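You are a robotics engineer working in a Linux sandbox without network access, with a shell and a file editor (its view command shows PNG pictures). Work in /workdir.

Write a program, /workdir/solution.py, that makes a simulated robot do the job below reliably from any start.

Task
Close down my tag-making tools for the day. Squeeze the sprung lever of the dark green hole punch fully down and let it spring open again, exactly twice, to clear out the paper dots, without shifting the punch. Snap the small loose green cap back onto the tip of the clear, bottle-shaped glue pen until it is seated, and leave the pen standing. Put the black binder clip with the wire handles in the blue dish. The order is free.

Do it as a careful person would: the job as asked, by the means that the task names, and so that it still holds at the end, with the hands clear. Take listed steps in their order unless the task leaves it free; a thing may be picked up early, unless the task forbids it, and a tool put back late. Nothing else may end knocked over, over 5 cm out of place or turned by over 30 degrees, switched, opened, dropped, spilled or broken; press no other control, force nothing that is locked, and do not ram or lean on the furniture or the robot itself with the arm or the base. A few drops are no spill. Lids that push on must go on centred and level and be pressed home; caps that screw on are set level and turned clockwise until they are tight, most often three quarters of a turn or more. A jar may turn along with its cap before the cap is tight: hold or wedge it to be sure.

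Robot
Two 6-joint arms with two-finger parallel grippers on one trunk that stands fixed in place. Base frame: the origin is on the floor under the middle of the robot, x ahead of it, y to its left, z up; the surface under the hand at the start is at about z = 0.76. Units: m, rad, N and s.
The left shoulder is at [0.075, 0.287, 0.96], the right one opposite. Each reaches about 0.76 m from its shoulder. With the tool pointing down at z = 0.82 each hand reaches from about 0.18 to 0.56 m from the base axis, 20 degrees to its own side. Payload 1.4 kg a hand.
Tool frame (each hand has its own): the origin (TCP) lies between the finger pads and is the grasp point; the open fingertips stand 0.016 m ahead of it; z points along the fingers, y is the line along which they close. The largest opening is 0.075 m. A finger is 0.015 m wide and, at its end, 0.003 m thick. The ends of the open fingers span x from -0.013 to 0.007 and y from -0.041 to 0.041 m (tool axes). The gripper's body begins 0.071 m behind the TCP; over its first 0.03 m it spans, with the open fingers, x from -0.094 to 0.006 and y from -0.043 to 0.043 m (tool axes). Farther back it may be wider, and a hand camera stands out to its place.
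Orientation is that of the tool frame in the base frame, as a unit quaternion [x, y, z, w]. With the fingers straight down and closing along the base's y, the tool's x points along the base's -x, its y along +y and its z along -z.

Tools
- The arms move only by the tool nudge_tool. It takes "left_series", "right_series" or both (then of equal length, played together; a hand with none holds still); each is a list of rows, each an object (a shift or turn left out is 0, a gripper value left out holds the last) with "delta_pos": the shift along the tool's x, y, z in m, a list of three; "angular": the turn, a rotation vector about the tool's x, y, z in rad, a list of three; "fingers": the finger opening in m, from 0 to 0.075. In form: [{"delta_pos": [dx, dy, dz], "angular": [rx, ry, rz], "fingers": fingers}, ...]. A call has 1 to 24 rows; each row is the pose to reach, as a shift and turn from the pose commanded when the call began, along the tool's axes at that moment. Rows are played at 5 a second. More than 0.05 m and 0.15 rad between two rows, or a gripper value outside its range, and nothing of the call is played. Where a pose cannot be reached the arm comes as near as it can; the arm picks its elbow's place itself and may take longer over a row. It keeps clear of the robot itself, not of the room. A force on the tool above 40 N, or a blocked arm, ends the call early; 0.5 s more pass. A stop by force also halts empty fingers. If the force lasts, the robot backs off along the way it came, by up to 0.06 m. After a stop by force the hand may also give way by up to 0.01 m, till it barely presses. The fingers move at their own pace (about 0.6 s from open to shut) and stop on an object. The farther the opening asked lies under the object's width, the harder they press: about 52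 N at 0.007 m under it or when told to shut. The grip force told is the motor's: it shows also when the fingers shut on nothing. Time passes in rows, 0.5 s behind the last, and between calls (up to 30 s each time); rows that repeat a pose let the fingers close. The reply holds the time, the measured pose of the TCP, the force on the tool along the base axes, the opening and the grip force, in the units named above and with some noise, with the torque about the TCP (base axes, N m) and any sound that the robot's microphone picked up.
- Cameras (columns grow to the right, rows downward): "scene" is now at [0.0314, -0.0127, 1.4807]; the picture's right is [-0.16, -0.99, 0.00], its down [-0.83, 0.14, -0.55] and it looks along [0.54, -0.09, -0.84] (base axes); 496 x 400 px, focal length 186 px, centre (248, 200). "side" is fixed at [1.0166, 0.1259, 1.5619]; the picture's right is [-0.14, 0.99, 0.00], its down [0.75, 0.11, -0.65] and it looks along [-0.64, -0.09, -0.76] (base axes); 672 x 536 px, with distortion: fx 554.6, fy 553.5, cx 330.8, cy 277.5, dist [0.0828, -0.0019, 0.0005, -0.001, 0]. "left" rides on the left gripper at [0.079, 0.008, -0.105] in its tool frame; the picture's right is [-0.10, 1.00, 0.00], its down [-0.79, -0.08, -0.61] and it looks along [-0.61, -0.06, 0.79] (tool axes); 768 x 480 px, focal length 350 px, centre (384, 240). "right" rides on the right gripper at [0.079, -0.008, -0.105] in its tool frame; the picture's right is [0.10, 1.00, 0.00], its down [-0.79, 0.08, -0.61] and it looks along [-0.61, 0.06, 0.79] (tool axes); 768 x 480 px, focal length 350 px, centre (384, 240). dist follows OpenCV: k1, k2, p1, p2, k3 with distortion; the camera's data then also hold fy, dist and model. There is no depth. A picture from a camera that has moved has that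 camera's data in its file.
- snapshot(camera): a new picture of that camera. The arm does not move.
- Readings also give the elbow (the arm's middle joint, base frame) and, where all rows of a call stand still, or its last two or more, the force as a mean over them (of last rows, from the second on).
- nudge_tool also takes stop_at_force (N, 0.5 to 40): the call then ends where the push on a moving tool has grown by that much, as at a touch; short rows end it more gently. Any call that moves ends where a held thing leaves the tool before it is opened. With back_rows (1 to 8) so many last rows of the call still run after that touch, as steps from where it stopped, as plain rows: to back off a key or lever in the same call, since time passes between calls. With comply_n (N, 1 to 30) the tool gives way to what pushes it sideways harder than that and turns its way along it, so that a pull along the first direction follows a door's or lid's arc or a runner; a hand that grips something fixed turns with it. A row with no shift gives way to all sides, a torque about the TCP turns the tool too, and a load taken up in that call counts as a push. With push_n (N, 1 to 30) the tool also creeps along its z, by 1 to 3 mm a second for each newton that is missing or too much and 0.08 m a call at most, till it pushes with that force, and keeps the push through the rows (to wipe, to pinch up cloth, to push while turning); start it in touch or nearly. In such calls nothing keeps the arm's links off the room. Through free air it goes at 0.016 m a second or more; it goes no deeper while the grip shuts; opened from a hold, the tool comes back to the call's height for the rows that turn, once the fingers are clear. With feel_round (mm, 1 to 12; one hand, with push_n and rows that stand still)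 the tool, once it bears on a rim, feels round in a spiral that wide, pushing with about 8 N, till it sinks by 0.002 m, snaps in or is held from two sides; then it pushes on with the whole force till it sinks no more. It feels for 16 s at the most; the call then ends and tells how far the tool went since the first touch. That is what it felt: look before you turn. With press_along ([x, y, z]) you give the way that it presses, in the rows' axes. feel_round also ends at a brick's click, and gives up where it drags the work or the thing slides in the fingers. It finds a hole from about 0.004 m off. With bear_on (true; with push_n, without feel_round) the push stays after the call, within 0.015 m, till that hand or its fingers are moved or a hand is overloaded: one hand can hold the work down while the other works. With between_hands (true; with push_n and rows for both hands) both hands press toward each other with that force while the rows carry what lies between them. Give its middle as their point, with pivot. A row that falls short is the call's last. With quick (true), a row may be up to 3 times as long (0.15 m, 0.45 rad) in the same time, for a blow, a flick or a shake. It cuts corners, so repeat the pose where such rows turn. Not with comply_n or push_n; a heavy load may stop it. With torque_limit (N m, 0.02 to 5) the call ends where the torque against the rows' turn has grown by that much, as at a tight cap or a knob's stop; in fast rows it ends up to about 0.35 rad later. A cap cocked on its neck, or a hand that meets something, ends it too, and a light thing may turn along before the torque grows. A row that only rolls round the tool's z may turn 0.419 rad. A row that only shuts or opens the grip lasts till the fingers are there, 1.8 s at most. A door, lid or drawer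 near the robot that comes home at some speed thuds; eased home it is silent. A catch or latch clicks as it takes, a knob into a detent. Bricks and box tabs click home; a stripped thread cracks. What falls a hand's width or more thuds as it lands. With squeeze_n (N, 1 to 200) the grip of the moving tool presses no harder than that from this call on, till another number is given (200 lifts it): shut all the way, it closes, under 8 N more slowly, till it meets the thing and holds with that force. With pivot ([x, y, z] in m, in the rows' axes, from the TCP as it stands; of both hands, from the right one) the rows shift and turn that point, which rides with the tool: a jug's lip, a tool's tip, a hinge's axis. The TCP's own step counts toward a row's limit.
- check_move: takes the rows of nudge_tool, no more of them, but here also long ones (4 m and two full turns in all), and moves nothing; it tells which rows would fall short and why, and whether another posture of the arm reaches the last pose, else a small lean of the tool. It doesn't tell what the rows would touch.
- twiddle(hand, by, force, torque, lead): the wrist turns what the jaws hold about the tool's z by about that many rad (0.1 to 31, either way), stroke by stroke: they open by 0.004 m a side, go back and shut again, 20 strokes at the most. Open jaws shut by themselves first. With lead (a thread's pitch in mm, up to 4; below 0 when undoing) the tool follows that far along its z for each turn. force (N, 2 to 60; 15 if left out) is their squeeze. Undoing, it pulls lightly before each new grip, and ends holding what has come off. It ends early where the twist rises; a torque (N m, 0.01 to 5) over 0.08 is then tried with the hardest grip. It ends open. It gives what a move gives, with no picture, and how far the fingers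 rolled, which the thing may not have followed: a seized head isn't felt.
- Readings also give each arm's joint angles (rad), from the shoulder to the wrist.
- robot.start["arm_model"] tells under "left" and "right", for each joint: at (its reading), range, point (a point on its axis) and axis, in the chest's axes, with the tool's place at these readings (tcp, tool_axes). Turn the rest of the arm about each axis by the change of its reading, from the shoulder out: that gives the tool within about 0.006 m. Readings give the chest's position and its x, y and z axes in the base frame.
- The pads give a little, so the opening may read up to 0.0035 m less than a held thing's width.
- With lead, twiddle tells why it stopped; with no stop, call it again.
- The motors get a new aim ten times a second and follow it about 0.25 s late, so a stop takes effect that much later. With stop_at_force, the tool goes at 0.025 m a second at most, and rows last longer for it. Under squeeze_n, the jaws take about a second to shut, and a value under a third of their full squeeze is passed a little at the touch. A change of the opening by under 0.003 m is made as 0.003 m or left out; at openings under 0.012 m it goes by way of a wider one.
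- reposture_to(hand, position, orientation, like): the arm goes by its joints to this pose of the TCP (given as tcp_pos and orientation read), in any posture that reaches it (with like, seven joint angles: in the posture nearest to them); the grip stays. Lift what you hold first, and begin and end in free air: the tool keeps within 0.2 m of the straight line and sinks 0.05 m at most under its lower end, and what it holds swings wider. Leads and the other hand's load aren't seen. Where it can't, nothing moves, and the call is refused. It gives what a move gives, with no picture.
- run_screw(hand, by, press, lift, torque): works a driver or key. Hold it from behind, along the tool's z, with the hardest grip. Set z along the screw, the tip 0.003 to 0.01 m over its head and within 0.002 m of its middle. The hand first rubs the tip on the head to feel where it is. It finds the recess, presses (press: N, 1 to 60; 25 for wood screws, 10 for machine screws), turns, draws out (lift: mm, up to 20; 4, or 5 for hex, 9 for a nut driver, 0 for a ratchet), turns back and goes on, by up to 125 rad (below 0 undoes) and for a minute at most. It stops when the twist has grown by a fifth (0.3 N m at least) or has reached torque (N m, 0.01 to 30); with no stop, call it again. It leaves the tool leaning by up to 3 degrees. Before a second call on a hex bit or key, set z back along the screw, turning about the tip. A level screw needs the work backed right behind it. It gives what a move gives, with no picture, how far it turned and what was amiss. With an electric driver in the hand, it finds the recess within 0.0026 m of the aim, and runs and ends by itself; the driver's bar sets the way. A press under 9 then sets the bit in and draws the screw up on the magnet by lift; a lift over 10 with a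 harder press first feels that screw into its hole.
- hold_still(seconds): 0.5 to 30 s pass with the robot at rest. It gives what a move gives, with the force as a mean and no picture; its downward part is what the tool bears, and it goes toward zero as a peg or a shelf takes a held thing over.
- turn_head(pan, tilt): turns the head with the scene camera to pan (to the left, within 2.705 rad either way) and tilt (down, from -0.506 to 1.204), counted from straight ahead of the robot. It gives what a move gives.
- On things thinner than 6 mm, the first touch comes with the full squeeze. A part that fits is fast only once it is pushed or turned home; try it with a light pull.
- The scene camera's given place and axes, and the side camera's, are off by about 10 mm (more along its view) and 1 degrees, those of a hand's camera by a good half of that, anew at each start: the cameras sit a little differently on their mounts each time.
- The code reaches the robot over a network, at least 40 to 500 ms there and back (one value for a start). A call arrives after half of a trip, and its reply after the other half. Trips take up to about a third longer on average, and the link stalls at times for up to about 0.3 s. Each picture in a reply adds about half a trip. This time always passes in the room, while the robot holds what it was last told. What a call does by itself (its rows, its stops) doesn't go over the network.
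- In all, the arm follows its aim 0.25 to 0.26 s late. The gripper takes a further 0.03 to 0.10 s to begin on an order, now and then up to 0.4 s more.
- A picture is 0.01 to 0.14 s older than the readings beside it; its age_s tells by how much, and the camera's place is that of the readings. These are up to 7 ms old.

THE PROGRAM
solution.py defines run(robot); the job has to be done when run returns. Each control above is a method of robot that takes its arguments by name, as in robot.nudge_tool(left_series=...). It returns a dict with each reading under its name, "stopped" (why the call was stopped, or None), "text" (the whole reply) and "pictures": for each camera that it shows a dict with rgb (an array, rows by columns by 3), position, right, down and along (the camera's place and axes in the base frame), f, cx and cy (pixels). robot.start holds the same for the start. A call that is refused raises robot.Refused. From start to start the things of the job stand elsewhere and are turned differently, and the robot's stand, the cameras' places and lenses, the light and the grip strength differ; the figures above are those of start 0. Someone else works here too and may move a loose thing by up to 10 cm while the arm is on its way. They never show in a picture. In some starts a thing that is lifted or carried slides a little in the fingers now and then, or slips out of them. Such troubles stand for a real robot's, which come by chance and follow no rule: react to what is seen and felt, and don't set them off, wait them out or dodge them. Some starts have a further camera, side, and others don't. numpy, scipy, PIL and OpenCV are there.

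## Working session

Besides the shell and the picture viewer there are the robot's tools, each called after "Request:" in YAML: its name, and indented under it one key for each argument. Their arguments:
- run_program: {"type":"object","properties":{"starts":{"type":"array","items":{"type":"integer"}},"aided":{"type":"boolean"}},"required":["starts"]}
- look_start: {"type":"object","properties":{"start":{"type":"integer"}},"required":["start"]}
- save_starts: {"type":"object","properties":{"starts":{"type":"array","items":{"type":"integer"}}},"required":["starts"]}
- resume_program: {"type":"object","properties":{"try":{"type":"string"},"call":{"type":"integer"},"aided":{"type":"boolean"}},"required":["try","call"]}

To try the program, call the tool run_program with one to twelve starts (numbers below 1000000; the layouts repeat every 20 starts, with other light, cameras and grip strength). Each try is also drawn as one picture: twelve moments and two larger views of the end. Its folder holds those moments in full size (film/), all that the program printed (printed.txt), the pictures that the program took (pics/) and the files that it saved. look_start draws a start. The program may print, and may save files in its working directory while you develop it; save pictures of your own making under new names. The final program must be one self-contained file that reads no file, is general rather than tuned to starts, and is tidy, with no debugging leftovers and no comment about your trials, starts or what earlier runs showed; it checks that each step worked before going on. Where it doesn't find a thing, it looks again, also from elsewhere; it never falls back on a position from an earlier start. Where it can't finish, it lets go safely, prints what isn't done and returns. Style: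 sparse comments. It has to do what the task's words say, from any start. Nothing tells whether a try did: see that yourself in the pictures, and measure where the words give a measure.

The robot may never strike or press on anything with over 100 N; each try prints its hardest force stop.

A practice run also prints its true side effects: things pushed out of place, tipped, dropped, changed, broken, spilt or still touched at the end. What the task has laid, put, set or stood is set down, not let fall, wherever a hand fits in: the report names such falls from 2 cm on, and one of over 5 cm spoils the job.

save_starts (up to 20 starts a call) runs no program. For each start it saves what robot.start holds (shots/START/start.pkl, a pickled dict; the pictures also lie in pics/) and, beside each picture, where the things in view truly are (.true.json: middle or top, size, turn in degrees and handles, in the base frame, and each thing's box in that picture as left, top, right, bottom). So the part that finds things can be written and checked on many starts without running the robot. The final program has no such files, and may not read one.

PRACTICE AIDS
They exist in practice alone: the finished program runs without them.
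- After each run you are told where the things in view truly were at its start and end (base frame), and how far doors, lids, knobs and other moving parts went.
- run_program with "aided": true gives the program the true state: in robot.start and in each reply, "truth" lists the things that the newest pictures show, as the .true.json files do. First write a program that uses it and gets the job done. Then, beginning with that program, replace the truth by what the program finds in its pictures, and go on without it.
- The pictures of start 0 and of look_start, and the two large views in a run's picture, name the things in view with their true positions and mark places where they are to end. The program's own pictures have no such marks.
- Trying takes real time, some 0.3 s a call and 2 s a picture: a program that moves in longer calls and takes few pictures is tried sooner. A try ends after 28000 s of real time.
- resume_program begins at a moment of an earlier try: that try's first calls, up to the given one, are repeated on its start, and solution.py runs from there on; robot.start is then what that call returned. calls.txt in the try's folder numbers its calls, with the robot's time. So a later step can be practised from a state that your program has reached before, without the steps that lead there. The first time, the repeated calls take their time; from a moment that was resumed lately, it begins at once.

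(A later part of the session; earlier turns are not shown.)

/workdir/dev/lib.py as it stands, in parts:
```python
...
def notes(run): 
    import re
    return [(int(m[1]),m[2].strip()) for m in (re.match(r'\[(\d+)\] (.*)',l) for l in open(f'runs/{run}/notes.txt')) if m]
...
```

```bash
cd /workdir && cat src/a_geom.py src/c_things.py
```

```text
"""Punch twice, cap the glue pen and put the binder clip in the dish.

The arms are soft and their readings are off, so the hand cameras first calibrate them on the
grain of the table top. Things are then found by fitting their outlines in several pictures.
"""
from functools import lru_cache
from itertools import product

import cv2
import numpy as np
from scipy import ndimage
from scipy.optimize import minimize
from scipy.spatial.transform import Rotation

HANDS = ("left", "right")
TABLE = 0.76
UP = np.array([0.0, 0.0, 1.0])
CIRCLE = np.array([(np.cos(a), np.sin(a), 0) for a in np.arange(20) * np.pi / 10])
ELBOW = 0.55  # with a straighter elbow the force that is reckoned from the motors runs wild


class Trouble(Exception):
    """A step could not be done."""


class Again(Trouble):
    """A thing is not where it was taken to be, and the step has to begin anew."""


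# ---------------------------------------------------------------- geometry

def norm(v):
    return float(np.linalg.norm(v))


def turn(v):
    return Rotation.from_rotvec(v).as_matrix()


def turn_of(R):
    return Rotation.from_matrix(R).as_rotvec()


def wrap(a):
    return (a + np.pi) % (2 * np.pi) - np.pi


def flat(angle):
    return np.array([np.cos(angle), np.sin(angle), 0.0])


def spot(xy, height=0.0):
    return np.array([xy[0], xy[1], TABLE + height])


def attitude(heading, lean, roll=0.0):
    """Fingers down, leaning towards the heading, then rolled about themselves."""
    return turn(UP * heading) @ turn([0, -lean, 0]) @ np.diag([-1.0, 1, -1]) @ turn(UP * roll)


def ramp(x, low, high):
    return np.clip((x - low) / (high - low), 0, 1)


def lathe(*profile):
    """Points on a turned shape, from (height, radius) pairs in mm."""
    return np.vstack([r * CIRCLE + z * UP for z, r in profile]) / 1000


def prism(half, *outline):
    """Corners of an outline of (x, z) pairs in mm, drawn out to both sides."""
    return np.array([(x, side * half, z) for x, z in outline for side in (-1, 1)]) / 1000


def block(half, x0, x1, z0, z1):
    return prism(half, (x0, z0), (x1, z0), (x1, z1), (x0, z1))


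def gripper(width):
    """The convex parts of a hand, in its tool frame: two fingers, body, wrist, camera."""
    finger = np.array([(-4, 0, 15.8), (7.8, 0, 15.8), (-4, 3, 15.8), (7.8, 3, 15.8),
                       (-90, 0, -64), (11, 0, -64), (-90, 12, -64), (11, 26, -64)]) / 1000 + [0, width / 2, 0]
    return [finger, finger * [1, -1, 1], block(50, -94, 10, -100, -64),
            block(32, -78, -10, -200, -100), block(20, 70, 104, -136, -102)]


def pose_gap(p, R, p0, R0):
    return np.r_[p - p0, turn_of(R @ R0.T)]


class Chain:
    """Kinematics of one arm."""

    def __init__(self, model, chest):
        self.used = [i for i, a in enumerate(model["axis"]) if norm(a) > 0.5]
        self.zero = np.array(model["at"])[self.used]
        self.limits = np.array(model["range"])[self.used]
        self.limits[2, 0] = ELBOW
        self.points = np.array(model["point"])[self.used] + chest
        axes = np.array(model["axis"])[self.used]
        self.axes = axes / np.linalg.norm(axes, axis=1, keepdims=True)
        self.tcp = np.array(model["tcp"]) + chest
        self.tool = Rotation.from_matrix(np.array(model["tool_axes"]).T).as_matrix()

    def frames(self, q):
        R, t = np.eye(3), np.zeros(3)
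        points, axes = np.empty((6, 3)), np.empty((6, 3))
        for i, step in enumerate(turn(self.axes * (q - self.zero)[:, None])):
            points[i], axes[i] = R @ self.points[i] + t, R @ self.axes[i]
            R = R @ step
            t = points[i] - R @ self.points[i]
        return R @ self.tcp + t, R @ self.tool, points, axes

    def pose(self, q):
        return self.frames(q)[:2]

    def jacobian(self, q, offset=(0, 0, 0)):
        """Place of a point of the tool, the tool's axes and their Jacobian."""
        p, R, points, axes = self.frames(q)
        p = p + R @ offset
        return p, R, np.vstack([np.cross(axes, p - points).T, axes.T])

    def solve(self, p, R, q, margin=0.0):
        """Joint angles nearest to q for a pose, and by how much they miss it. At a joint's end, the lean gives way."""
        low, high = self.limits[:, 0] + margin, self.limits[:, 1] - margin

        def damped(J, gap, turning):
            weight = np.repeat([1, turning], 3)
            J = J * weight[:, None]
            return np.linalg.solve(J.T @ J + 2e-5 * np.eye(6), J.T @ (gap * weight))

        for _ in range(40):
            p0, R0, J = self.jacobian(q)
            gap = pose_gap(p, R, p0, R0)
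            miss = norm(gap * np.repeat([1, 0.3], 3))
            if miss < 2e-5:
                break
            step = damped(J, gap, 0.3)
            stuck = ((q <= low) & (step < 0)) | ((q >= high) & (step > 0))
            if stuck.any():
                step = damped(J * ~stuck, gap, 0.1)
            step *= 0.4 / max(np.abs(step).max(), 0.4)
            q, last = np.clip(q + step, low, high), q
            if norm(q - last) < 1e-4:
                break
        return q, miss

    def load(self, q):
        """Rough torques of the arm's own weight."""
        p, _, points, axes = self.frames(q)
        torque = np.zeros(6)
        for first, at, kilos in ((2, points[2], 1.2), (3, points[3], 0.8), (5, 0.75 * points[5] + 0.25 * p, 1.1)):
            torque[:first] += np.sum(axes * np.cross(at - points, -9.81 * kilos * UP), axis=1)[:first]
        return torque


# ---------------------------------------------------------------- finding things

class Patch:
    """The part of a view round a thing, for trying outlines on."""

    SIZE = 128

    def __init__(self, view, shape, p, R, slack=0.008):
        self.view, self.shape = view, shape
        uv = view.project(p + shape.points @ R.T)
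        scale = view.K[0, 0] / max((p - view.c) @ view.R[:, 2], 0.03)
        span = np.ptp(uv, axis=0).max() + 2 * (slack + shape.rim) * scale
        self.zoom = self.SIZE / span
        self.corner = (uv.min(axis=0) + uv.max(axis=0) - span) / 2
        self.rim = int(max(3, 2 * shape.rim * scale * self.zoom))
        M = np.c_[np.eye(2), -self.corner] * self.zoom
        self.paint, self.clear = (cv2.warpAffine(image, M, (self.SIZE,) * 2).astype(np.float32).ravel() / 255
                                  for image in (view.paints[shape.paint], view.clear))
        self.paint *= self.clear
        self.sharpness = min(1.0, scale * shape.span / 40) * min(1.0, scale / 1400)

    def draw(self, p, R):
        body, around = np.zeros((2, self.SIZE, self.SIZE), np.uint8)
        for solid, value in self.shape.solids:
            uv = (self.view.project(p + solid @ R.T) - self.corner) * self.zoom
            hull = cv2.convexHull(np.round(np.clip(uv, -2000, 2000) * 16).astype(np.int32))
            cv2.fillConvexPoly(body, hull, value, cv2.LINE_AA, 4)
            cv2.fillConvexPoly(around, hull, 1, cv2.LINE_8, 4)
        return body, cv2.dilate(around, np.ones((self.rim | 1,) * 2, np.uint8))

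    def score(self, p, R):
        """How well the outline and the paint agree, and how much that counts."""
        body, around = self.draw(p, R)
        body = body.ravel().astype(np.float32) / 255
        both, seen = body @ self.paint, body @ self.clear
        share = seen / max(body.sum(), 1)
        return both / max(seen + around.ravel() @ self.paint - both, 1), ramp(share, 0.1, 0.9)


def agreement(patches, p, R):
    """The mean score in several pictures, and how many pictures' worth of the thing they show."""
    scores, shares = np.array([patch.score(p, R) for patch in patches]).reshape(-1, 2).T
    weights = shares * [patch.sharpness for patch in patches]
    return scores @ weights / max(weights.sum(), 1e-6), shares.sum()


def climb(score, start, steps, fine=0.04):
    simplex = np.vstack([np.zeros(len(steps)), np.eye(len(steps))])
    options = {"initial_simplex": simplex, "xatol": fine, "fatol": 1, "maxfev": 150}
    best = minimize(lambda v: -score(start + v * steps), simplex[0], method="Nelder-Mead", options=options)
    return start + best.x * steps


class Shape:
    """The look of a thing on the table; its place is (x, y, yaw).

    Its bulk is a list of upright cylinders: how far along the thing, radius, height.
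    """

    def __init__(self, name, paint, solids, enough, bulk, covers=(), turns=False, rim=0.004, detail=None):
        self.name, self.paint, self.enough, self.bulk = name, paint, enough, bulk
        self.turns, self.rim, self.detail = turns, rim, detail
        self.solids = [(s, 255) for s in solids] + [(s, 0) for s in covers]
        self.points = np.vstack([s for s, _ in self.solids])
        self.middle = (np.vstack(solids).min(axis=0) + np.vstack(solids).max(axis=0)) / 2
        self.span = np.ptp(self.points, axis=0).max()

    @staticmethod
    def pose(place):
        return spot(place), turn(UP * place[2])

    def alike(self, one, two):
        return abs(wrap(one[2] - two[2])) < 0.25 and norm(one[:2] - two[:2]) < 0.005 + 0.03 * self.span

    def patches(self, views, place):
        p, R = self.pose(place)
        return [Patch(view, self, p, R) for view in views if view.sees(p + self.points @ R.T).mean() > 0.3]

    def judge(self, views, place):
        return agreement(self.patches(views, place), *self.pose(place))

    def fit(self, views, place, step=0.003, fine=0.04):
        patches = [patch for patch in self.patches(views, place) if patch.score(*self.pose(place))[1] > 0]
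        patches = sorted(patches, key=lambda patch: -patch.sharpness)[:6]
        if not patches:
            return place
        free = 3 if self.turns else 2
        steps = np.array([step, step, 2 * step / self.span])[:free]
        best = climb(lambda v: agreement(patches, *self.pose(np.r_[v, place[free:]]))[0], place[:free], steps, fine)
        return np.r_[best, place[free:]]

    def guesses(self, view):
        """Places at which blobs of the right paint and size could be the thing."""
        mask = ((view.paints[self.paint] > 127) & (view.clear > 0)).astype(np.uint8)
        mask = cv2.morphologyEx(mask, cv2.MORPH_OPEN, np.ones((5, 5) if self.paint == "pale" else (3, 3), np.uint8))
        _, _, stats, centres = cv2.connectedComponentsWithStats(mask)
        for area, centre in zip(stats[1:, cv2.CC_STAT_AREA], centres[1:]):
            p = spot(view.lift(centre, self.middle[2]))
            if area < 25 or not (0.05 < p[0] < 0.87 and abs(p[1]) < 0.6) or norm(p - view.c) > 0.7:
                continue
            full = cv2.contourArea(cv2.convexHull(view.project(p + self.points).astype(np.float32)))
            if not 0.2 < area / full < 2:
                continue
            tried = []
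            for yaw in np.arange(18 if self.turns else 1) * np.pi / 9:
                place = np.r_[(p - turn(UP * yaw) @ self.middle)[:2], yaw]
                tried.append((self.judge([view], place)[0], place))
            score, place = max(tried, key=lambda t: t[0])
            if score > 0.5 * self.enough:
                yield self.fit([view], place, 0.004, 0.25)

    def find(self, views, shown=1.5):
        """The best score that the thing gets in these views, and its place; None if that is too low."""
        places = [place for view in views for place in self.guesses(view)]
        places.sort(key=lambda place: -np.prod(np.minimum(self.judge(views, place), (1, 3))))
        fits = []
        while places and len(fits) < 5:
            fits.append(self.fit(views, places.pop(0)))
            places = [v for v in places if norm(v[:2] - fits[-1][:2]) > 0.5 * self.span + 0.004]
        if self.turns:
            fits += [self.fit(views, v + np.r_[2 * self.middle[0] * flat(v[2])[:2], np.pi]) for v in fits]
        best = (self.enough, None)
        for place in fits:
            score, seen = self.judge(views, place)
            ring = spot(place) + CIRCLE * (self.span / 2 + 0.02)
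            score -= 0.25 * (1 - ramp(np.mean(sorted(view.bareness(ring) for view in views)[-2:]), 0.2, 0.8))
            if self.detail:
                score -= 0.3 * ramp(-self.detail(views, place) / max(seen, 1), -1, 0)
            if seen >= shown and score > best[0]:
                best = (score, place)
        return best


def edge_strength(view, points, along):
    """How plainly edges that run this way show at these points, from -1 to 1."""
    uv = view.project(points)
    way = view.project(points + 0.0005 * along) - uv
    way /= np.linalg.norm(way, axis=-1, keepdims=True) + 1e-9
    image = np.log(cv2.GaussianBlur(view.rgb.astype(np.float32), (0, 0), 0.8) + 6)

    def sample(source, at):
        return cv2.remap(source, at.astype(np.float32), None, cv2.INTER_LINEAR)

    def change(d):
        step = sample(image, uv + d) - sample(image, uv - d)
        mean = step.mean(axis=-1)
        return mean ** 2 + np.sum((step - mean[..., None]) ** 2, axis=-1)

    across, on = change(way[..., ::-1] * [1, -1]), change(way)
    return (across - on) / (across + on + 0.05 ** 2) * (sample(cv2.erode(view.clear, np.ones((5, 5), np.uint8)), uv) > 250)


def pen_axis(views, place):
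    """The pen's place by the edges of its foot, collar and nozzle, and how plainly they show."""
    sides = [(z, r, a, 1) for a in (-1.53, 1.53) for z, r in np.r_[np.linspace((1, 11), (16, 11.3), 8),
             np.linspace((94, 10.8), (99, 10.8), 6), np.linspace((101, 3.2), (112, 1.1), 10)]]
    arcs = [(z, r, a, 0) for z, r in ((0, 11), (93.3, 10.8)) for a in np.linspace(-1.2, 1.2, 12)]
    arcs += [(99.3, 10.8, np.pi + side * a, 0) for side in (-1, 1) for a in np.linspace(0.45, 1.3, 6)]
    z, r, a, upright = np.array(sides + arcs).T[..., None]
    offsets = np.stack(np.meshgrid(*[np.arange(-20, 21) * 0.00025] * 2, [0.0]), axis=-1).reshape(-1, 1, 3)
    total, count = np.zeros(len(offsets)), 1
    for view in views:
        angle = a + np.arctan2(view.c[1] - place[1], view.c[0] - place[0])
        outward = np.hstack([np.cos(angle), np.sin(angle), 0 * angle])
        points = spot(place) + (r * outward + z * UP) / 1000
        total += edge_strength(view, points + offsets, np.where(upright, UP, np.cross(UP, outward))).sum(axis=1)
        count += view.sees(points, 3).sum()
    total = ndimage.gaussian_filter(total.reshape(41, 41), 1.5, mode="nearest")
    return place + offsets[np.argmax(total), 0], total.max() / count


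def wire_strength(views, place):
    """How plainly the clip's wire handles show on the side that this place has them."""
    p, R = Shape.pose(place)
    points = np.array([[(x, side * (y + 0.07 * (x - 0.018)), 0.008) for x in np.arange(0.018, 0.037, 0.001)]
                       for side in (-1, 1) for y in np.arange(0.003, 0.008, 0.0005)])
    return sum(edge_strength(v, p + points @ R.T, R[:, 0]).mean(axis=1).reshape(2, -1).max(axis=1).sum() for v in views)


COLLAR, NOZZLE = 0.1, 0.1135
CAP_SOLIDS = [lathe((0, 6.6), (6, 6.6), (10, 6), (13, 5.2), (15.3, 4.3)), lathe((15, 1.9), (18, 1.5))]
CAP = Shape("cap", "green", CAP_SOLIDS, 0.6, [(0, 0.008, 0.02)])
LYING_CAP = Shape("cap", "green", [(s - 0.0045 * UP) @ turn([0, -np.pi / 2, 0]) + 0.0064 * UP for s in CAP_SOLIDS],
                  0.6, [(0.004, 0.012, 0.014)], turns=True)
CAP_ON_PEN = Shape("cap", "green", [s + COLLAR * UP for s in CAP_SOLIDS], 0.6, [])
PEN = Shape("glue pen", "pale", [lathe((20, 11.5), (35, 14.5), (55, 16), (75, 15), (90, 12.3), (99.5, 10.8))],
            0.4, [(0, 0.022, 0.09), (0, 0.016, 0.104), (0, 0.012, 0.122)], rim=0.008)
PUNCH = Shape("hole punch", "green",
              [block(24.5, -48.5, 48.5, 3, 13), block(17, -38, -10, 13, 41),
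               prism(14, (-40, 34), (-40, 37), (13, 51), (13, 48))],
              0.6, [(-0.028, 0.033, 0.043), (0, 0.028, 0.053), (0.033, 0.03, 0.065)],
              covers=[prism(17.5, (12.5, 50), (12.5, 51.5), (55.5, 63.5), (55.5, 62))], turns=True, rim=0.008)
CLIP = Shape("binder clip", "black", [prism(15.7, (-10, 0), (-2, 0), (10.5, 5.5), (7, 13.5), (-9, 16))],
             0.5, [(0, 0.02, 0.018), (0.028, 0.014, 0.012)], turns=True, detail=wire_strength)
DISH = Shape("blue dish", "blue", [lathe((12, 41), (22, 49), (33, 55))], 0.6, [(0, 0.056, 0.034)], rim=0.01)
SHAPES = (CAP, LYING_CAP, CAP_ON_PEN, PEN, PUNCH, CLIP, DISH)
```

```bash
cd /workdir && cat src/b_calib.py; cat show.py; cat dev/lib.py; cat dev/moved.py
```

```text
# ---------------------------------------------------------------- cameras and calibration

FINGERTIP = np.array([0.0069, 0.0015, 0.0149])
GIVE = np.array([0, 0.00075, 0.0015, 0.005, 0.005, 0])
GRID = np.array([[0, 0.001, 0.1], [0.001, 0, -0.5], [0, 0, 1]])
GRID_SIZE = (1050, 750)


def colours(rgb, hint=None):
    """Redness, blueness and brightness on a log scale, counted from the table's, and the table's own."""
    f = np.log(rgb.astype(np.float32) + 6)
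    c = np.dstack([f[..., 0] - f[..., 1], f[..., 2] - f[..., 1], f[..., 1]])
    s = cv2.resize(c, None, fx=0.125, fy=0.125, interpolation=cv2.INTER_AREA).reshape(-1, 3)
    s = s[s[:, 2] > np.percentile(s[:, 2], 45)]
    if hint is None:
        counts, edges, _ = np.histogram2d(s[:, 0], s[:, 1], 100, [[-0.5, 0.5]] * 2)
        counts = ndimage.gaussian_filter(counts, 1.5)
        peaks = np.argwhere((counts == ndimage.maximum_filter(counts, 7)) & (counts > 0.2 * counts.max()))
        hint = edges[peaks[np.argmax(peaks[:, 1] - peaks[:, 0])]] + 0.005
    table = np.r_[hint[:2], np.median(s[:, 2])]
    for _ in range(2):
        alike = s[np.abs(s[:, :2] - table[:2]).max(axis=1) < 0.035]
        if len(alike) > 60:
            table = np.median(alike, axis=0)
    return c - table.astype(np.float32), table


class View:
    """One picture and the place that it was taken from."""

    def __init__(self, picture, hand=None, hint=None):
        self.hand = hand
        self.rgb = np.ascontiguousarray(picture["rgb"])
        self.c = np.array(picture["position"], float)
        self.R = Rotation.from_matrix(np.c_[picture["right"], picture["down"], picture["along"]]).as_matrix()
        self.K = np.array([[picture["f"], 0, picture["cx"] - 0.5],
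                           [0, picture.get("fy", picture["f"]), picture["cy"] - 0.5], [0, 0, 1]])
        colour, self.white = colours(self.rgb, hint)
        red, blue, light = cv2.split(cv2.GaussianBlur(colour, (0, 0), 1.5))
        self.bare = (np.abs(red) < 0.05) & (np.abs(blue) < 0.065) & (light > -0.5)
        pale = ramp(-red - 0.4 * blue, 0.03, 0.07) * ramp(red, -0.2, -0.15) * ramp(blue, -0.24, -0.18)
        pale *= ramp(light, -0.9, -0.6) * ramp(-blue, 0, 0.03) * ramp(-red, -0.02, 0.01)
        grey = ramp(blue, -0.16, -0.09)
        red, blue, light = cv2.split(cv2.GaussianBlur(colour, (0, 0), 0.7))
        paints = {"green": ramp(-red, 0.1, 0.22) * ramp(-blue, -0.02, 0.02),
                  "blue": ramp(-red, 0.08, 0.16) * ramp(blue, -0.03, 0.02),
                  "black": ramp(-light, 0.55, 0.9) * ramp(-np.abs(red), -0.16, -0.1) * grey, "pale": pale}
        self.paints = {name: (255 * paint).astype(np.uint8) for name, paint in paints.items()}
        self.dull = (light < -0.3) & (red > -0.12)
        self.links, self.pinned = 0, False

    def project(self, points):
        x = (np.asarray(points) - self.c) @ self.R @ self.K.T
        return x[..., :2] / np.maximum(x[..., 2:], 1e-3)

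    def sees(self, points, border=0):
        uv = self.project(points)
        return np.all((uv >= border) & (uv <= np.array(self.rgb.shape[1::-1]) - 1 - border), axis=-1)

    def bareness(self, points):
        """The share of these points that show as bare table."""
        u, v = self.project(points[self.sees(points)]).astype(int).T
        return np.sum(self.bare[v, u] & (self.clear[v, u] > 0)) / len(points)

    def rays(self, uv):
        uv = np.asarray(uv, float)
        return np.concatenate([uv, np.ones_like(uv[..., :1])], axis=-1) @ np.linalg.inv(self.K).T @ self.R.T

    def lift(self, uv, height=0.0):
        """Where pixels lie on a level plane."""
        d = self.rays(uv)
        return self.c + d * (TABLE + height - self.c[2]) / np.minimum(d[..., 2:], -1e-3)

    def hide(self, parts):
        """Marks what the robot's own parts cover."""
        mask = np.zeros(self.dull.shape, np.uint8)
        for part in parts:
            ahead = part[(part - self.c) @ self.R[:, 2] > 0.02]
            if len(ahead) > 3:
                cv2.fillConvexPoly(mask, cv2.convexHull(np.round(self.project(ahead)).astype(np.int32)), 1)
        inner = cv2.erode(mask, np.ones((41, 41), np.uint8))
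        outer = cv2.dilate(mask, np.ones((19, 19), np.uint8))
        self.clear = 255 * (1 - cv2.dilate(inner | (outer & self.dull), np.ones((3, 3), np.uint8)))

    def flatten(self):
        """The table's grain as seen from straight above."""
        c = self.c
        self.H = self.K @ self.R.T @ np.array([[1, 0, -c[0]], [0, 1, -c[1]], [0, 0, TABLE - c[2]]]) @ GRID
        rows, cols = np.mgrid[:self.rgb.shape[0], :self.rgb.shape[1]]
        d = self.rays(np.dstack([cols, rows])[::4, ::4])
        drop = -d[..., 2] / np.linalg.norm(d, axis=-1)
        near = (drop > 0.3) & (c[2] - TABLE < 0.55 * drop)
        near = cv2.resize(near.astype(np.uint8), self.rgb.shape[1::-1], interpolation=cv2.INTER_NEAREST)
        bare = cv2.erode(self.bare.astype(np.uint8) & near, np.ones((7, 7), np.uint8), borderValue=0)
        back = cv2.WARP_INVERSE_MAP
        mask = cv2.warpPerspective(bare, self.H, GRID_SIZE, flags=back | cv2.INTER_NEAREST)
        ahead = self.H[2, 0] * np.arange(GRID_SIZE[0]) + self.H[2, 1] * np.arange(GRID_SIZE[1])[:, None] + self.H[2, 2]
        mask[ahead < 0.02] = 0
        grey = np.log(cv2.cvtColor(self.rgb.astype(np.float32), cv2.COLOR_RGB2GRAY) + 6)
        grey = cv2.GaussianBlur(grey, (0, 0), float(np.clip(0.14 / (c[2] - TABLE), 0.5, 1.2)))
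        grey = cv2.warpPerspective(grey, self.H, GRID_SIZE, flags=back | cv2.INTER_LINEAR)
        m = mask.astype(np.float32)
        grain = (grey - cv2.blur(grey * m, (15, 15)) / (cv2.blur(m, (15, 15)) + 1e-4)) * m
        grain = cv2.GaussianBlur(grain, (0, 0), 0.7)
        grain /= np.sqrt(cv2.blur(grain * grain, (21, 21)) + 2e-6)
        self.grain = np.clip(grain * 40, -120, 120).astype(np.int8)
        self.core = cv2.erode(mask, np.ones((25, 25), np.uint8), borderValue=0)[::10, ::10] > 0

    def match(self, other, reach, half=16):
        """Pixel pairs that show the same bit of table, each with its weight."""
        cells = np.argwhere(self.core & other.core) * 10
        edge = half + reach + 1
        cells = cells[(cells.min(axis=1) >= edge) & np.all(cells < np.array(GRID_SIZE[::-1]) - edge, axis=1)]
        cells = cells[np.random.default_rng(0).permutation(len(cells))[:48]]
        found = []
        for y, x in cells:
            patch = self.grain[y - half:y + half + 1, x - half:x + half + 1].astype(np.float32)
            area = other.grain[y - edge + 1:y + edge, x - edge + 1:x + edge].astype(np.float32)
            score = cv2.matchTemplate(area, patch, cv2.TM_CCORR) / (patch.size * 1600)
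            _, best, _, (j, i) = cv2.minMaxLoc(score)
            if best < 0.3 or min(i, j) == 0 or max(i, j) == 2 * reach:
                continue
            w = score[i - 1:i + 2, j - 1:j + 2]
            mixed = (w[0, 2] + w[2, 0] - w[2, 2] - w[0, 0]) / 4
            bend = np.array([[2 * best - w[1, 2] - w[1, 0], mixed], [mixed, 2 * best - w[2, 1] - w[0, 1]]])
            if np.linalg.det(bend) < 1e-4:
                continue
            shift = np.linalg.solve(bend, [(w[1, 2] - w[1, 0]) / 2, (w[2, 1] - w[0, 1]) / 2])
            if np.abs(shift).max() < 1.5:
                weight = np.linalg.cholesky(bend * 25 / max(1 - best, 0.25)).T[:, ::-1] * 1000
                found.append((x, y, x + j - reach + shift[0], y + i - reach + shift[1], *weight.ravel()))
        if len(found) < 8:
            return None
        found = np.array(found)
        _, good = cv2.findHomography(found[:, :2], found[:, 2:4], cv2.RANSAC, 1.5)
        if good is None or good.sum() < max(8, 0.3 * len(found)):
            return None
        found = found[good[:, 0] > 0]
        return (cv2.perspectiveTransform(found[None, :, :2].copy(), self.H)[0],
                cv2.perspectiveTransform(found[None, :, 2:4].copy(), other.H)[0], found[:, 4:].reshape(-1, 2, 2))

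    def ground(self, uv):
        """Table points under pixels, and how they move with the camera."""
        d = self.rays(uv)
        arm = d * (TABLE - self.c[2]) / d[:, 2:]
        slide = np.zeros((len(uv), 2, 3))
        slide[:, 0, 0] = slide[:, 1, 1] = 1
        slide[:, :, 2] = -d[:, :2] / d[:, 2:]
        return (self.c + arm)[:, :2], np.concatenate([slide, np.cross(arm[:, None], slide)], axis=2)


def find_tips(grey, guesses):
    """The pixels of the two fingertips in a picture where only the fingers are dark."""
    tips = []
    for u, v in np.round(guesses).astype(int):
        box = grey[v - 45:v + 60, u - 50:u + 50].astype(np.float32)
        dark = np.percentile(box, 5)
        labels, _ = ndimage.label(ndimage.binary_opening(box < 0.6 * dark + 0.4 * np.percentile(box, 80)))
        sizes = np.bincount(labels[-1], minlength=2)
        rows, cols = np.nonzero(labels == 1 + np.argmax(sizes[1:]))
        if len(rows) < 300 or rows.min() < 6:
            return None
        top = rows.min()
        mid = int(cols[rows <= top + 2].mean())
        if not 12 <= mid < box.shape[1] - 12:
            return None
        tip = box[top - 4:top + 6, mid - 10:mid + 11]
        light = np.median(tip[:2])
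        cover = np.clip((light - tip) / (light - np.percentile(tip[-3:], 15)), -0.1, 1)
        cover[~ndimage.binary_dilation(cover > 0.4, iterations=2)] = 0
        area = np.cumsum(cover.sum(axis=1))
        if not 25 < area[-1] < 85:
            return None
        depth = np.interp(20, np.maximum.accumulate(area), np.arange(10) + 0.5)
        share = np.clip(depth + 0.5 - np.arange(10), 0, 1)[:, None] * cover
        tips.append((u - 60 + mid + share.sum(axis=0) @ np.arange(21) / share.sum(), v - 49 + top + depth - 3))
    return np.array(tips)


class Body:
    """What is known of one arm's errors: joint zeros, the camera's mount, the shift and tilt of its foot."""

    SPREAD = np.r_[0.02, 0.006, 0.008, [0.035] * 3, [0.005] * 3, [0.006] * 3, [0.004] * 3, [0.015] * 2]

    def __init__(self, start, hand):
        self.chain = Chain(start["arm_model"][hand], np.array(start["chest position"]))
        view = View(start["pictures"][hand])
        R = Rotation.from_quat(start[hand + "_orientation"]).as_matrix()
        self.lens, self.facing, self.K = R.T @ (view.c - start[hand + "_tcp_pos"]), R.T @ view.R, view.K
        self.errors = np.zeros(17)
        self.tips = None

    def bend(self, q):
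        return self.errors[:6] + GIVE * self.chain.load(q)

    def tool(self, q, offset=(0, 0, 0)):
        p, R, J = self.chain.jacobian(q + self.bend(q), offset)
        foot, tilt = self.chain.points[0], turn(np.r_[self.errors[15:], 0])
        return foot + self.errors[12:15] + tilt @ (p - foot), tilt @ R, np.vstack([tilt @ J[:3], tilt @ J[3:]])

    def joints(self, p, R, q, margin=0.0):
        """The readings at which the tool truly has this pose, and by how much they miss it."""
        foot, tilt = self.chain.points[0], turn(np.r_[self.errors[15:], 0])
        true, miss = self.chain.solve(foot + tilt.T @ (p - foot - self.errors[12:15]), tilt.T @ R, q, margin)
        q = true - self.bend(true)
        limits = self.chain.limits
        return q, max(miss, np.max(limits[:, 0] + margin - q), np.max(q - limits[:, 1] + margin))

    def mount(self):
        return self.lens + self.errors[6:9], turn(self.errors[9:12]) @ self.facing

    def holder(self, view):
        """The tool's pose when this view was taken."""
        lens, facing = self.mount()
        R = view.R @ facing.T
        return view.c - R @ lens, R

    def camera(self, q):
        lens, facing = self.mount()
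        c, R, J = self.tool(q, lens)
        slopes = np.zeros((6, 17))
        slopes[:, :6], slopes[:3, 6:9], slopes[3:, 9:12], slopes[:3, 12:15] = J, R, R, np.eye(3)
        slopes[:3, 15:], slopes[3:5, 15:] = np.cross(np.eye(3)[:2], c - self.chain.points[0]).T, np.eye(2)
        return c, R @ facing, slopes

    def tip_pixels(self, width, errors=None):
        e = self.errors if errors is None else errors
        points = np.array([(FINGERTIP + [0, width / 2, 0]) * [1, side, 1] for side in (-1, 1)])
        x = (points - self.lens - e[6:9]) @ turn(e[9:12]) @ self.facing @ self.K.T
        return x[:, :2] / x[:, 2:]


class Survey:
    """Ties all hand pictures together by the table's grain, and so learns the arms' errors."""

    def __init__(self, start):
        self.bodies = {hand: Body(start, hand) for hand in HANDS}
        self.views, self.pairs = [], []

    def add(self, picture, hand, q):
        whites = [v.white for v in self.views if v.hand == hand and v.links]
        body, view = self.bodies[hand], View(picture, hand, np.median(whites, axis=0) if whites else None)
        R = view.R @ body.facing.T
        view.q = body.chain.solve(view.c - R @ body.lens, R, q, -1)[0]
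        view.c, view.R, _ = body.camera(view.q)
        settled = sum(v.hand == hand and v.links > 0 for v in self.views) >= 4
        self.views.append(view)
        if not settled and self.link(view, 50):
            self.adjust(6)
        if self.link(view, 22):
            self.adjust(3)
        return view

    def link(self, view, reach, count=4):
        view.flatten()
        others = [v for v in self.views if v is not view and (v.core & view.core).sum() > 40]
        others.sort(key=lambda v: -(v.core & view.core).sum() * (1.5 if v.hand != view.hand else 1))
        pairs = []
        for other in others[:count + 2]:
            found = view.match(other, reach) if len(pairs) < count else None
            if found:
                pairs.append((view, other, *found))
        if pairs:
            self.pairs = [p for p in self.pairs if p[0] is not view] + pairs
            for v in self.views:
                v.links = sum(v is p[0] or v is p[1] for p in self.pairs)
        return bool(pairs)

    def polish(self):
        """Matches everything anew, now that the pictures lie flat, and pins them as the map."""
        for view in self.views:
            view.flatten()
        for view in self.views:
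            self.link(view, 22)
        self.adjust(5)
        for view in self.views:
            view.pinned = view.links > 1

    def measure_tips(self, hand, width):
        body = self.bodies[hand]
        greys = [cv2.cvtColor(v.rgb, cv2.COLOR_RGB2GRAY) for v in self.views if v.hand == hand]
        for share in (50, 75, 100):
            tips = find_tips(np.percentile(greys, share, axis=0), body.tip_pixels(width, 0 * body.errors))
            if tips is not None:
                body.tips = (tips, width)
                return

    def adjust(self, rounds):
        slot = {id(v): 34 + 6 * i + np.arange(6) for i, v in enumerate(self.views)}
        own = {hand: 17 * i + np.arange(17) for i, hand in enumerate(HANDS)}
        size = 34 + 6 * len(self.views)

        def add(columns, J, gap):
            A[np.ix_(columns, columns)] += J.T @ J
            b[columns] -= J.T @ gap

        for n in range(rounds):
            A, b = np.zeros((size, size)), np.zeros(size)
            for hand, body in self.bodies.items():
                add(own[hand], np.diag(1 / body.SPREAD), body.errors / body.SPREAD)
                if body.tips:
                    seen, width = body.tips
                    now = body.tip_pixels(width)
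                    J = np.array([body.tip_pixels(width, body.errors + 1e-5 * e) - now for e in np.eye(17)]) / 1e-5
                    add(own[hand], J.reshape(17, 4).T / 0.4, (now - seen).ravel() / 0.4)
            for v in self.views:
                c, R, slopes = self.bodies[v.hand].camera(v.q)
                play = slopes[:, :6] @ slopes[:, :6].T * 0.0015 ** 2 + np.diag(np.repeat([0.0003, 0.0007], 3) ** 2)
                W = np.linalg.inv(np.linalg.cholesky(play))
                gap = W @ pose_gap(v.c, v.R, c, R)
                trust = 1 / np.sqrt(1 + gap @ gap / 30)
                add(np.r_[own[v.hand], slot[id(v)]], trust * W @ np.c_[-slopes, np.eye(6)], trust * gap)
                if v.pinned:
                    add(slot[id(v)], 1e6 * np.eye(6), np.zeros(6))
            for one, two, uv1, uv2, W in self.pairs:
                (x1, J1), (x2, J2) = one.ground(uv1), two.ground(uv2)
                J, gap = np.concatenate([J1, -J2], axis=2), x1 - x2
                J[:, :, [2, 8]] -= gap[..., None] / (one.c[2] + two.c[2] - 2 * TABLE)
                J, gap = W @ J, (W @ gap[..., None])[..., 0]
                trust = 1 / np.sqrt(1 + np.sum(gap ** 2, axis=1) / (4 if n >= rounds // 2 else 400))
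                add(np.r_[slot[id(one)], slot[id(two)]], (J * trust[:, None, None]).reshape(-1, 12),
                    (gap * trust[:, None]).ravel())
            step = np.linalg.solve(A, b)
            for hand, body in self.bodies.items():
                body.errors = body.errors + step[own[hand]]
            for v in self.views:
                d = step[slot[id(v)]]
                v.c, v.R = v.c + d[:3], turn(d[3:]) @ v.R


# show.py cols width run:call[:x:y:half] ...
import sys,pickle,cv2,numpy as np
from mont import mont
ims=[];lab=[];C={}
for a in sys.argv[3:]:
    r,n,*c=a.split(':')
    if r not in C: C={r:pickle.load(open(f'runs/{r}/log.pkl','rb'))}
    for k in n.split(','):
        k=int(k)
        while C[r][k][0]!='snapshot': k+=1
        im=list(C[r][k][2]['pictures'].values())[0]['rgb'][...,::-1]
        if c:
            x,y,h=map(int,c);im=cv2.copyMakeBorder(im,300,300,300,300,0)[y+300-h:y+300+h,x+300-h:x+300+h]
        ims.append(im[::-1,::-1]);lab.append(f'{r[4:]} {k}')
cv2.imwrite('v/a.png',mont(ims,int(sys.argv[1]),int(sys.argv[2]),lab))
import sys,glob,pickle,time,os
sys.path.insert(0,'/workdir');os.chdir('/workdir')
exec(compile(''.join(open(f).read() for f in sorted(glob.glob('src/*.py'))),'all.py','exec'))
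_LOG=[]
note=print
from mont import mont
np.set_printoptions(precision=3,suppress=True,linewidth=200)
def pics(run):
    L=pickle.load(open(f'runs/{run}/log.pkl','rb'));last=None;out=[]
    for i,l in enumerate(L):
        n,kw,r=l[:3]
        if 'left_tcp_pos' in r: last=r
        if n=='snapshot' and kw['camera'] in HANDS:
            h=kw['camera'];out.append((r['pictures'][h],h,np.array(last[h+'_joint angles'])[[0,1,3,4,5,6]],last,i))
    return L,out
def ortho(v,o,ax,ay,x0,x1,y0,y1,res=0.0001,grid=0.005):
    """picture resampled on the plane o+x*ax+y*ay, y upward"""
    xs=np.arange(x0,x1,res);ys=np.arange(y1,y0,-res)
    P=np.array(o)+xs[None,:,None]*ax+ys[:,None,None]*ay
    uv=v.project(P).astype(np.float32)
    im=cv2.remap(v.rgb[...,::-1].copy(),uv[...,0],uv[...,1],cv2.INTER_CUBIC)
    im=(255*(im/255.)**0.7).astype(np.uint8);ov=im.copy()
    for x in np.arange(np.ceil(x0/grid),x1/grid): cv2.line(ov,(int((x*grid-x0)/res),0),(int((x*grid-x0)/res),len(ys)),(0,0,255) if x==0 else (255,255,0),1)
    for y in np.arange(np.ceil(y0/grid),y1/grid): cv2.line(ov,(0,int((y1-y*grid)/res)),(len(xs),int((y1-y*grid)/res)),(0,0,255) if y==0 else (255,255,0),1)
    return cv2.addWeighted(im,0.6,ov,0.4,0)
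def tri(vs,uvs):
    A=np.zeros((3,3));b=np.zeros(3)
    for v,uv in zip(vs,uvs):
        d=v.rays(uv);d/=norm(d);M=np.eye(3)-np.outer(d,d);A+=M;b+=M@v.c
    return np.linalg.solve(A,b)
class Fake:
    Refused=KeyError
    def __init__(s,st): s.start=st
    def check_move(s,**k): return {'text':'every row is in reach'}
def load(run):
    """views by call number, calibrated as in the run (cached)"""
    L,P=pics(run);f=f'runs/{run}/views.pkl'
    if not os.path.exists(f):
        rig=Rig(Fake(L[0][2]));out={}
        for n,(pic,h,q,last,i) in enumerate(P):
            rig.state=last;rig.call=lambda *a,**k:{'pictures':{h:pic}}
            v=rig.look(rig.arms[h]);v.call=i
            if n in(7,15): rig.survey.measure_tips(h,0.075)
            if n==15: rig.survey.polish()
        pickle.dump(({v.call:(v.hand,v.c,v.R,v.white,v.width,v.beside,v.links,v.q) for v in rig.survey.views},rig.survey.bodies),open(f,'wb'))
    D,bodies=pickle.load(open(f,'rb'))
    class Lazy(dict):
        def __missing__(s,i):
            h,c,R,white,width,beside,links,q=D[i]
            v=View(L[i][2]['pictures'][h],h,white);v.c,v.R,v.width,v.beside,v.links,v.q,v.call=c,R,width,beside,links,q,i
            p,R=bodies[h].holder(v);v.hide([p+part@R.T for part in gripper(width)[:3]]+beside);s[i]=v;return v
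    V=Lazy();V.calls=sorted(D);V.bodies=bodies;V.L=L
    return V
def notes(run): 
    import re
    return [(int(m[1]),m[2].strip()) for m in (re.match(r'\[(\d+)\] (.*)',l) for l in open(f'runs/{run}/notes.txt')) if m]
def vec(t): return np.array([float(x) for x in t[t.rindex('[')+1:t.rindex(']')].split()])
def overlay(v,shape,place,size=200):
    p=Patch(v,shape,*shape.pose(place));b,a=p.draw(*shape.pose(place))
    M=np.c_[np.eye(2),-p.corner]*p.zoom*size/128
    im=cv2.warpAffine(v.rgb[...,::-1].copy(),M,(size,size),flags=cv2.INTER_CUBIC)
    pm=cv2.resize(np.dstack([(1-p.clear).reshape(128,128)*200,p.paint.reshape(128,128)*255,0*b]).astype(np.uint8),(size,size))
    cs,_=cv2.findContours((cv2.resize(b,(size,size))>127).astype(np.uint8),cv2.RETR_LIST,cv2.CHAIN_APPROX_NONE)
    for x in(im,pm): cv2.drawContours(x,cs,-1,(0,0,255),1)
    return np.hstack([im[::-1,::-1],pm[::-1,::-1]]),p.score(*shape.pose(place))


def _shift(self, shape, tag):
    if tag in self.__dict__ or shape not in self.places: return
    self.__dict__[tag] = 1
    rng = np.random.default_rng(int(self.places[shape][0] * 1e6) % 9999)
    d = rng.choice([0.012, 0.03, 0.06, 0.09]) * flat(rng.uniform(0, 6.28))
    self.places[shape] = self.last[shape.name] = self.places[shape] + d + UP * shape.turns * rng.uniform(-0.3, 0.3)
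    note('MOVED', shape.name, d)
_cp, _sc, _wp = Job.cap_pen, Job.seat_cap, Job.work_punch
def _a(self): _shift(self, CAP, 'a'); return _cp(self)
def _b(self, *a): _shift(self, PEN, 'b'); return _sc(self, *a)
def _c(self): _shift(self, PUNCH, 'c'); return _wp(self)
Job.cap_pen, Job.seat_cap, Job.work_punch = _a, _b, _c
Job.clip_stowed = lambda s: True
```

```bash
cd /workdir && cat > dev/t50.py <<'EOF'
import glob,re,sys
import numpy as np
def vec(t,k=0): return np.array([float(x) for x in re.findall(r'\[(.*?)\]',t)[k].replace(',',' ').split()])
for d in sorted(glob.glob('runs/0*_start*')):
    if int(d[5:8])<int(sys.argv[1]): continue
    try: L=[l.split('] ',1)[1].strip() for l in open(d+'/notes.txt') if l.startswith('[')]
    except: continue
    seq=[];out=[]
    for i,l in enumerate(L):
        if l.startswith('lower'): seq.append(vec(l))
        elif seq and not l.startswith(('REPLY','settle','UNSET')):
            z=[s[2] for s in seq]
            n=sum(111<a<115.5 for a in z)
            f=None
            for j in range(i,min(i+25,len(L))):
                if 'snap' in L[j] and 'REPLY' in L[j]: f=L[j+1].split()[1];break
                if L[j].startswith(('NOSNAP','BLOCKED')): f=L[j];break
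            dr=max(np.hypot(*s[:2]) for s in seq)
            out.append(f'n={len(seq)} tip={n} drift={dr:.1f} f={f}');seq=[]
    if out: print(d[5:],' | '.join(out))
EOF
python3 dev/t50.py 12; ls runs | wc -l; du -sh runs; df -h . | tail -1
```

```text
013_start10 n=11 tip=2 drift=2.4 f=10.5
013_start11 n=8 tip=3 drift=1.3 f=9.0
013_start12 n=6 tip=2 drift=1.4 f=7.5
013_start2 n=9 tip=1 drift=1.6 f=9.0
013_start4 n=10 tip=2 drift=1.5 f=9.0
013_start9 n=6 tip=1 drift=0.9 f=9.0
015_start13 n=9 tip=2 drift=1.3 f=9.0
015_start14 n=7 tip=1 drift=1.6 f=7.5
015_start15 n=10 tip=2 drift=1.3 f=9.0
015_start16 n=8 tip=2 drift=1.2 f=9.0
015_start17 n=8 tip=2 drift=1.8 f=9.0
015_start18 n=10 tip=3 drift=1.3 f=10.5
015_start19 n=8 tip=2 drift=1.1 f=10.5
015_start32 n=7 tip=1 drift=1.3 f=9.0
015_start40 n=8 tip=3 drift=1.0 f=9.0
017_start10 n=9 tip=3 drift=1.1 f=9.0
017_start13 n=7 tip=2 drift=1.3 f=9.0
017_start15 n=7 tip=1 drift=1.2 f=10.5
017_start41 n=9 tip=3 drift=1.3 f=10.5
017_start60 n=7 tip=2 drift=0.6 f=9.0
018_start10 n=7 tip=1 drift=2.5 f=10.5
018_start50 n=9 tip=2 drift=1.2 f=10.5
019_start15 n=11 tip=2 drift=2.1 f=7.5
019_start2 n=8 tip=1 drift=1.6 f=9.0
019_start5 n=7 tip=1 drift=1.2 f=7.5
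019_start8 n=12 tip=4 drift=1.1 f=10.5
024_start12 n=8 tip=2 drift=1.4 f=6.0
024_start2 n=9 tip=2 drift=3.0 f=7.5
024_start5 n=9 tip=0 drift=2.0 f=9.0
024_start8 n=10 tip=0 drift=2.6 f=9.0
025_start100 n=9 tip=2 drift=1.2 f=7.5
025_start101 n=8 tip=3 drift=1.1 f=9.0
025_start103 n=8 tip=1 drift=1.1 f=10.5
025_start104 n=9 tip=2 drift=2.5 f=7.5
025_start106 n=8 tip=2 drift=1.7 f=9.0
025_start107 n=6 tip=2 drift=1.9 f=10.5
025_start109 n=7 tip=3 drift=2.1 f=10.5
025_start110 n=7 tip=2 drift=1.3 f=10.5
026_start14 n=8 tip=1 drift=1.4 f=9.0
026_start15 n=9 tip=2 drift=2.3 f=9.0
026_start16 n=10 tip=7 drift=3.9 f=NOSNAP 0
026_start17 n=9 tip=2 drift=1.3 f=10.5
026_start18 n=8 tip=2 drift=1.4 f=9.0
75
6.6G	runs
/dev/vda        252G  8.3G   73G  11% /
```

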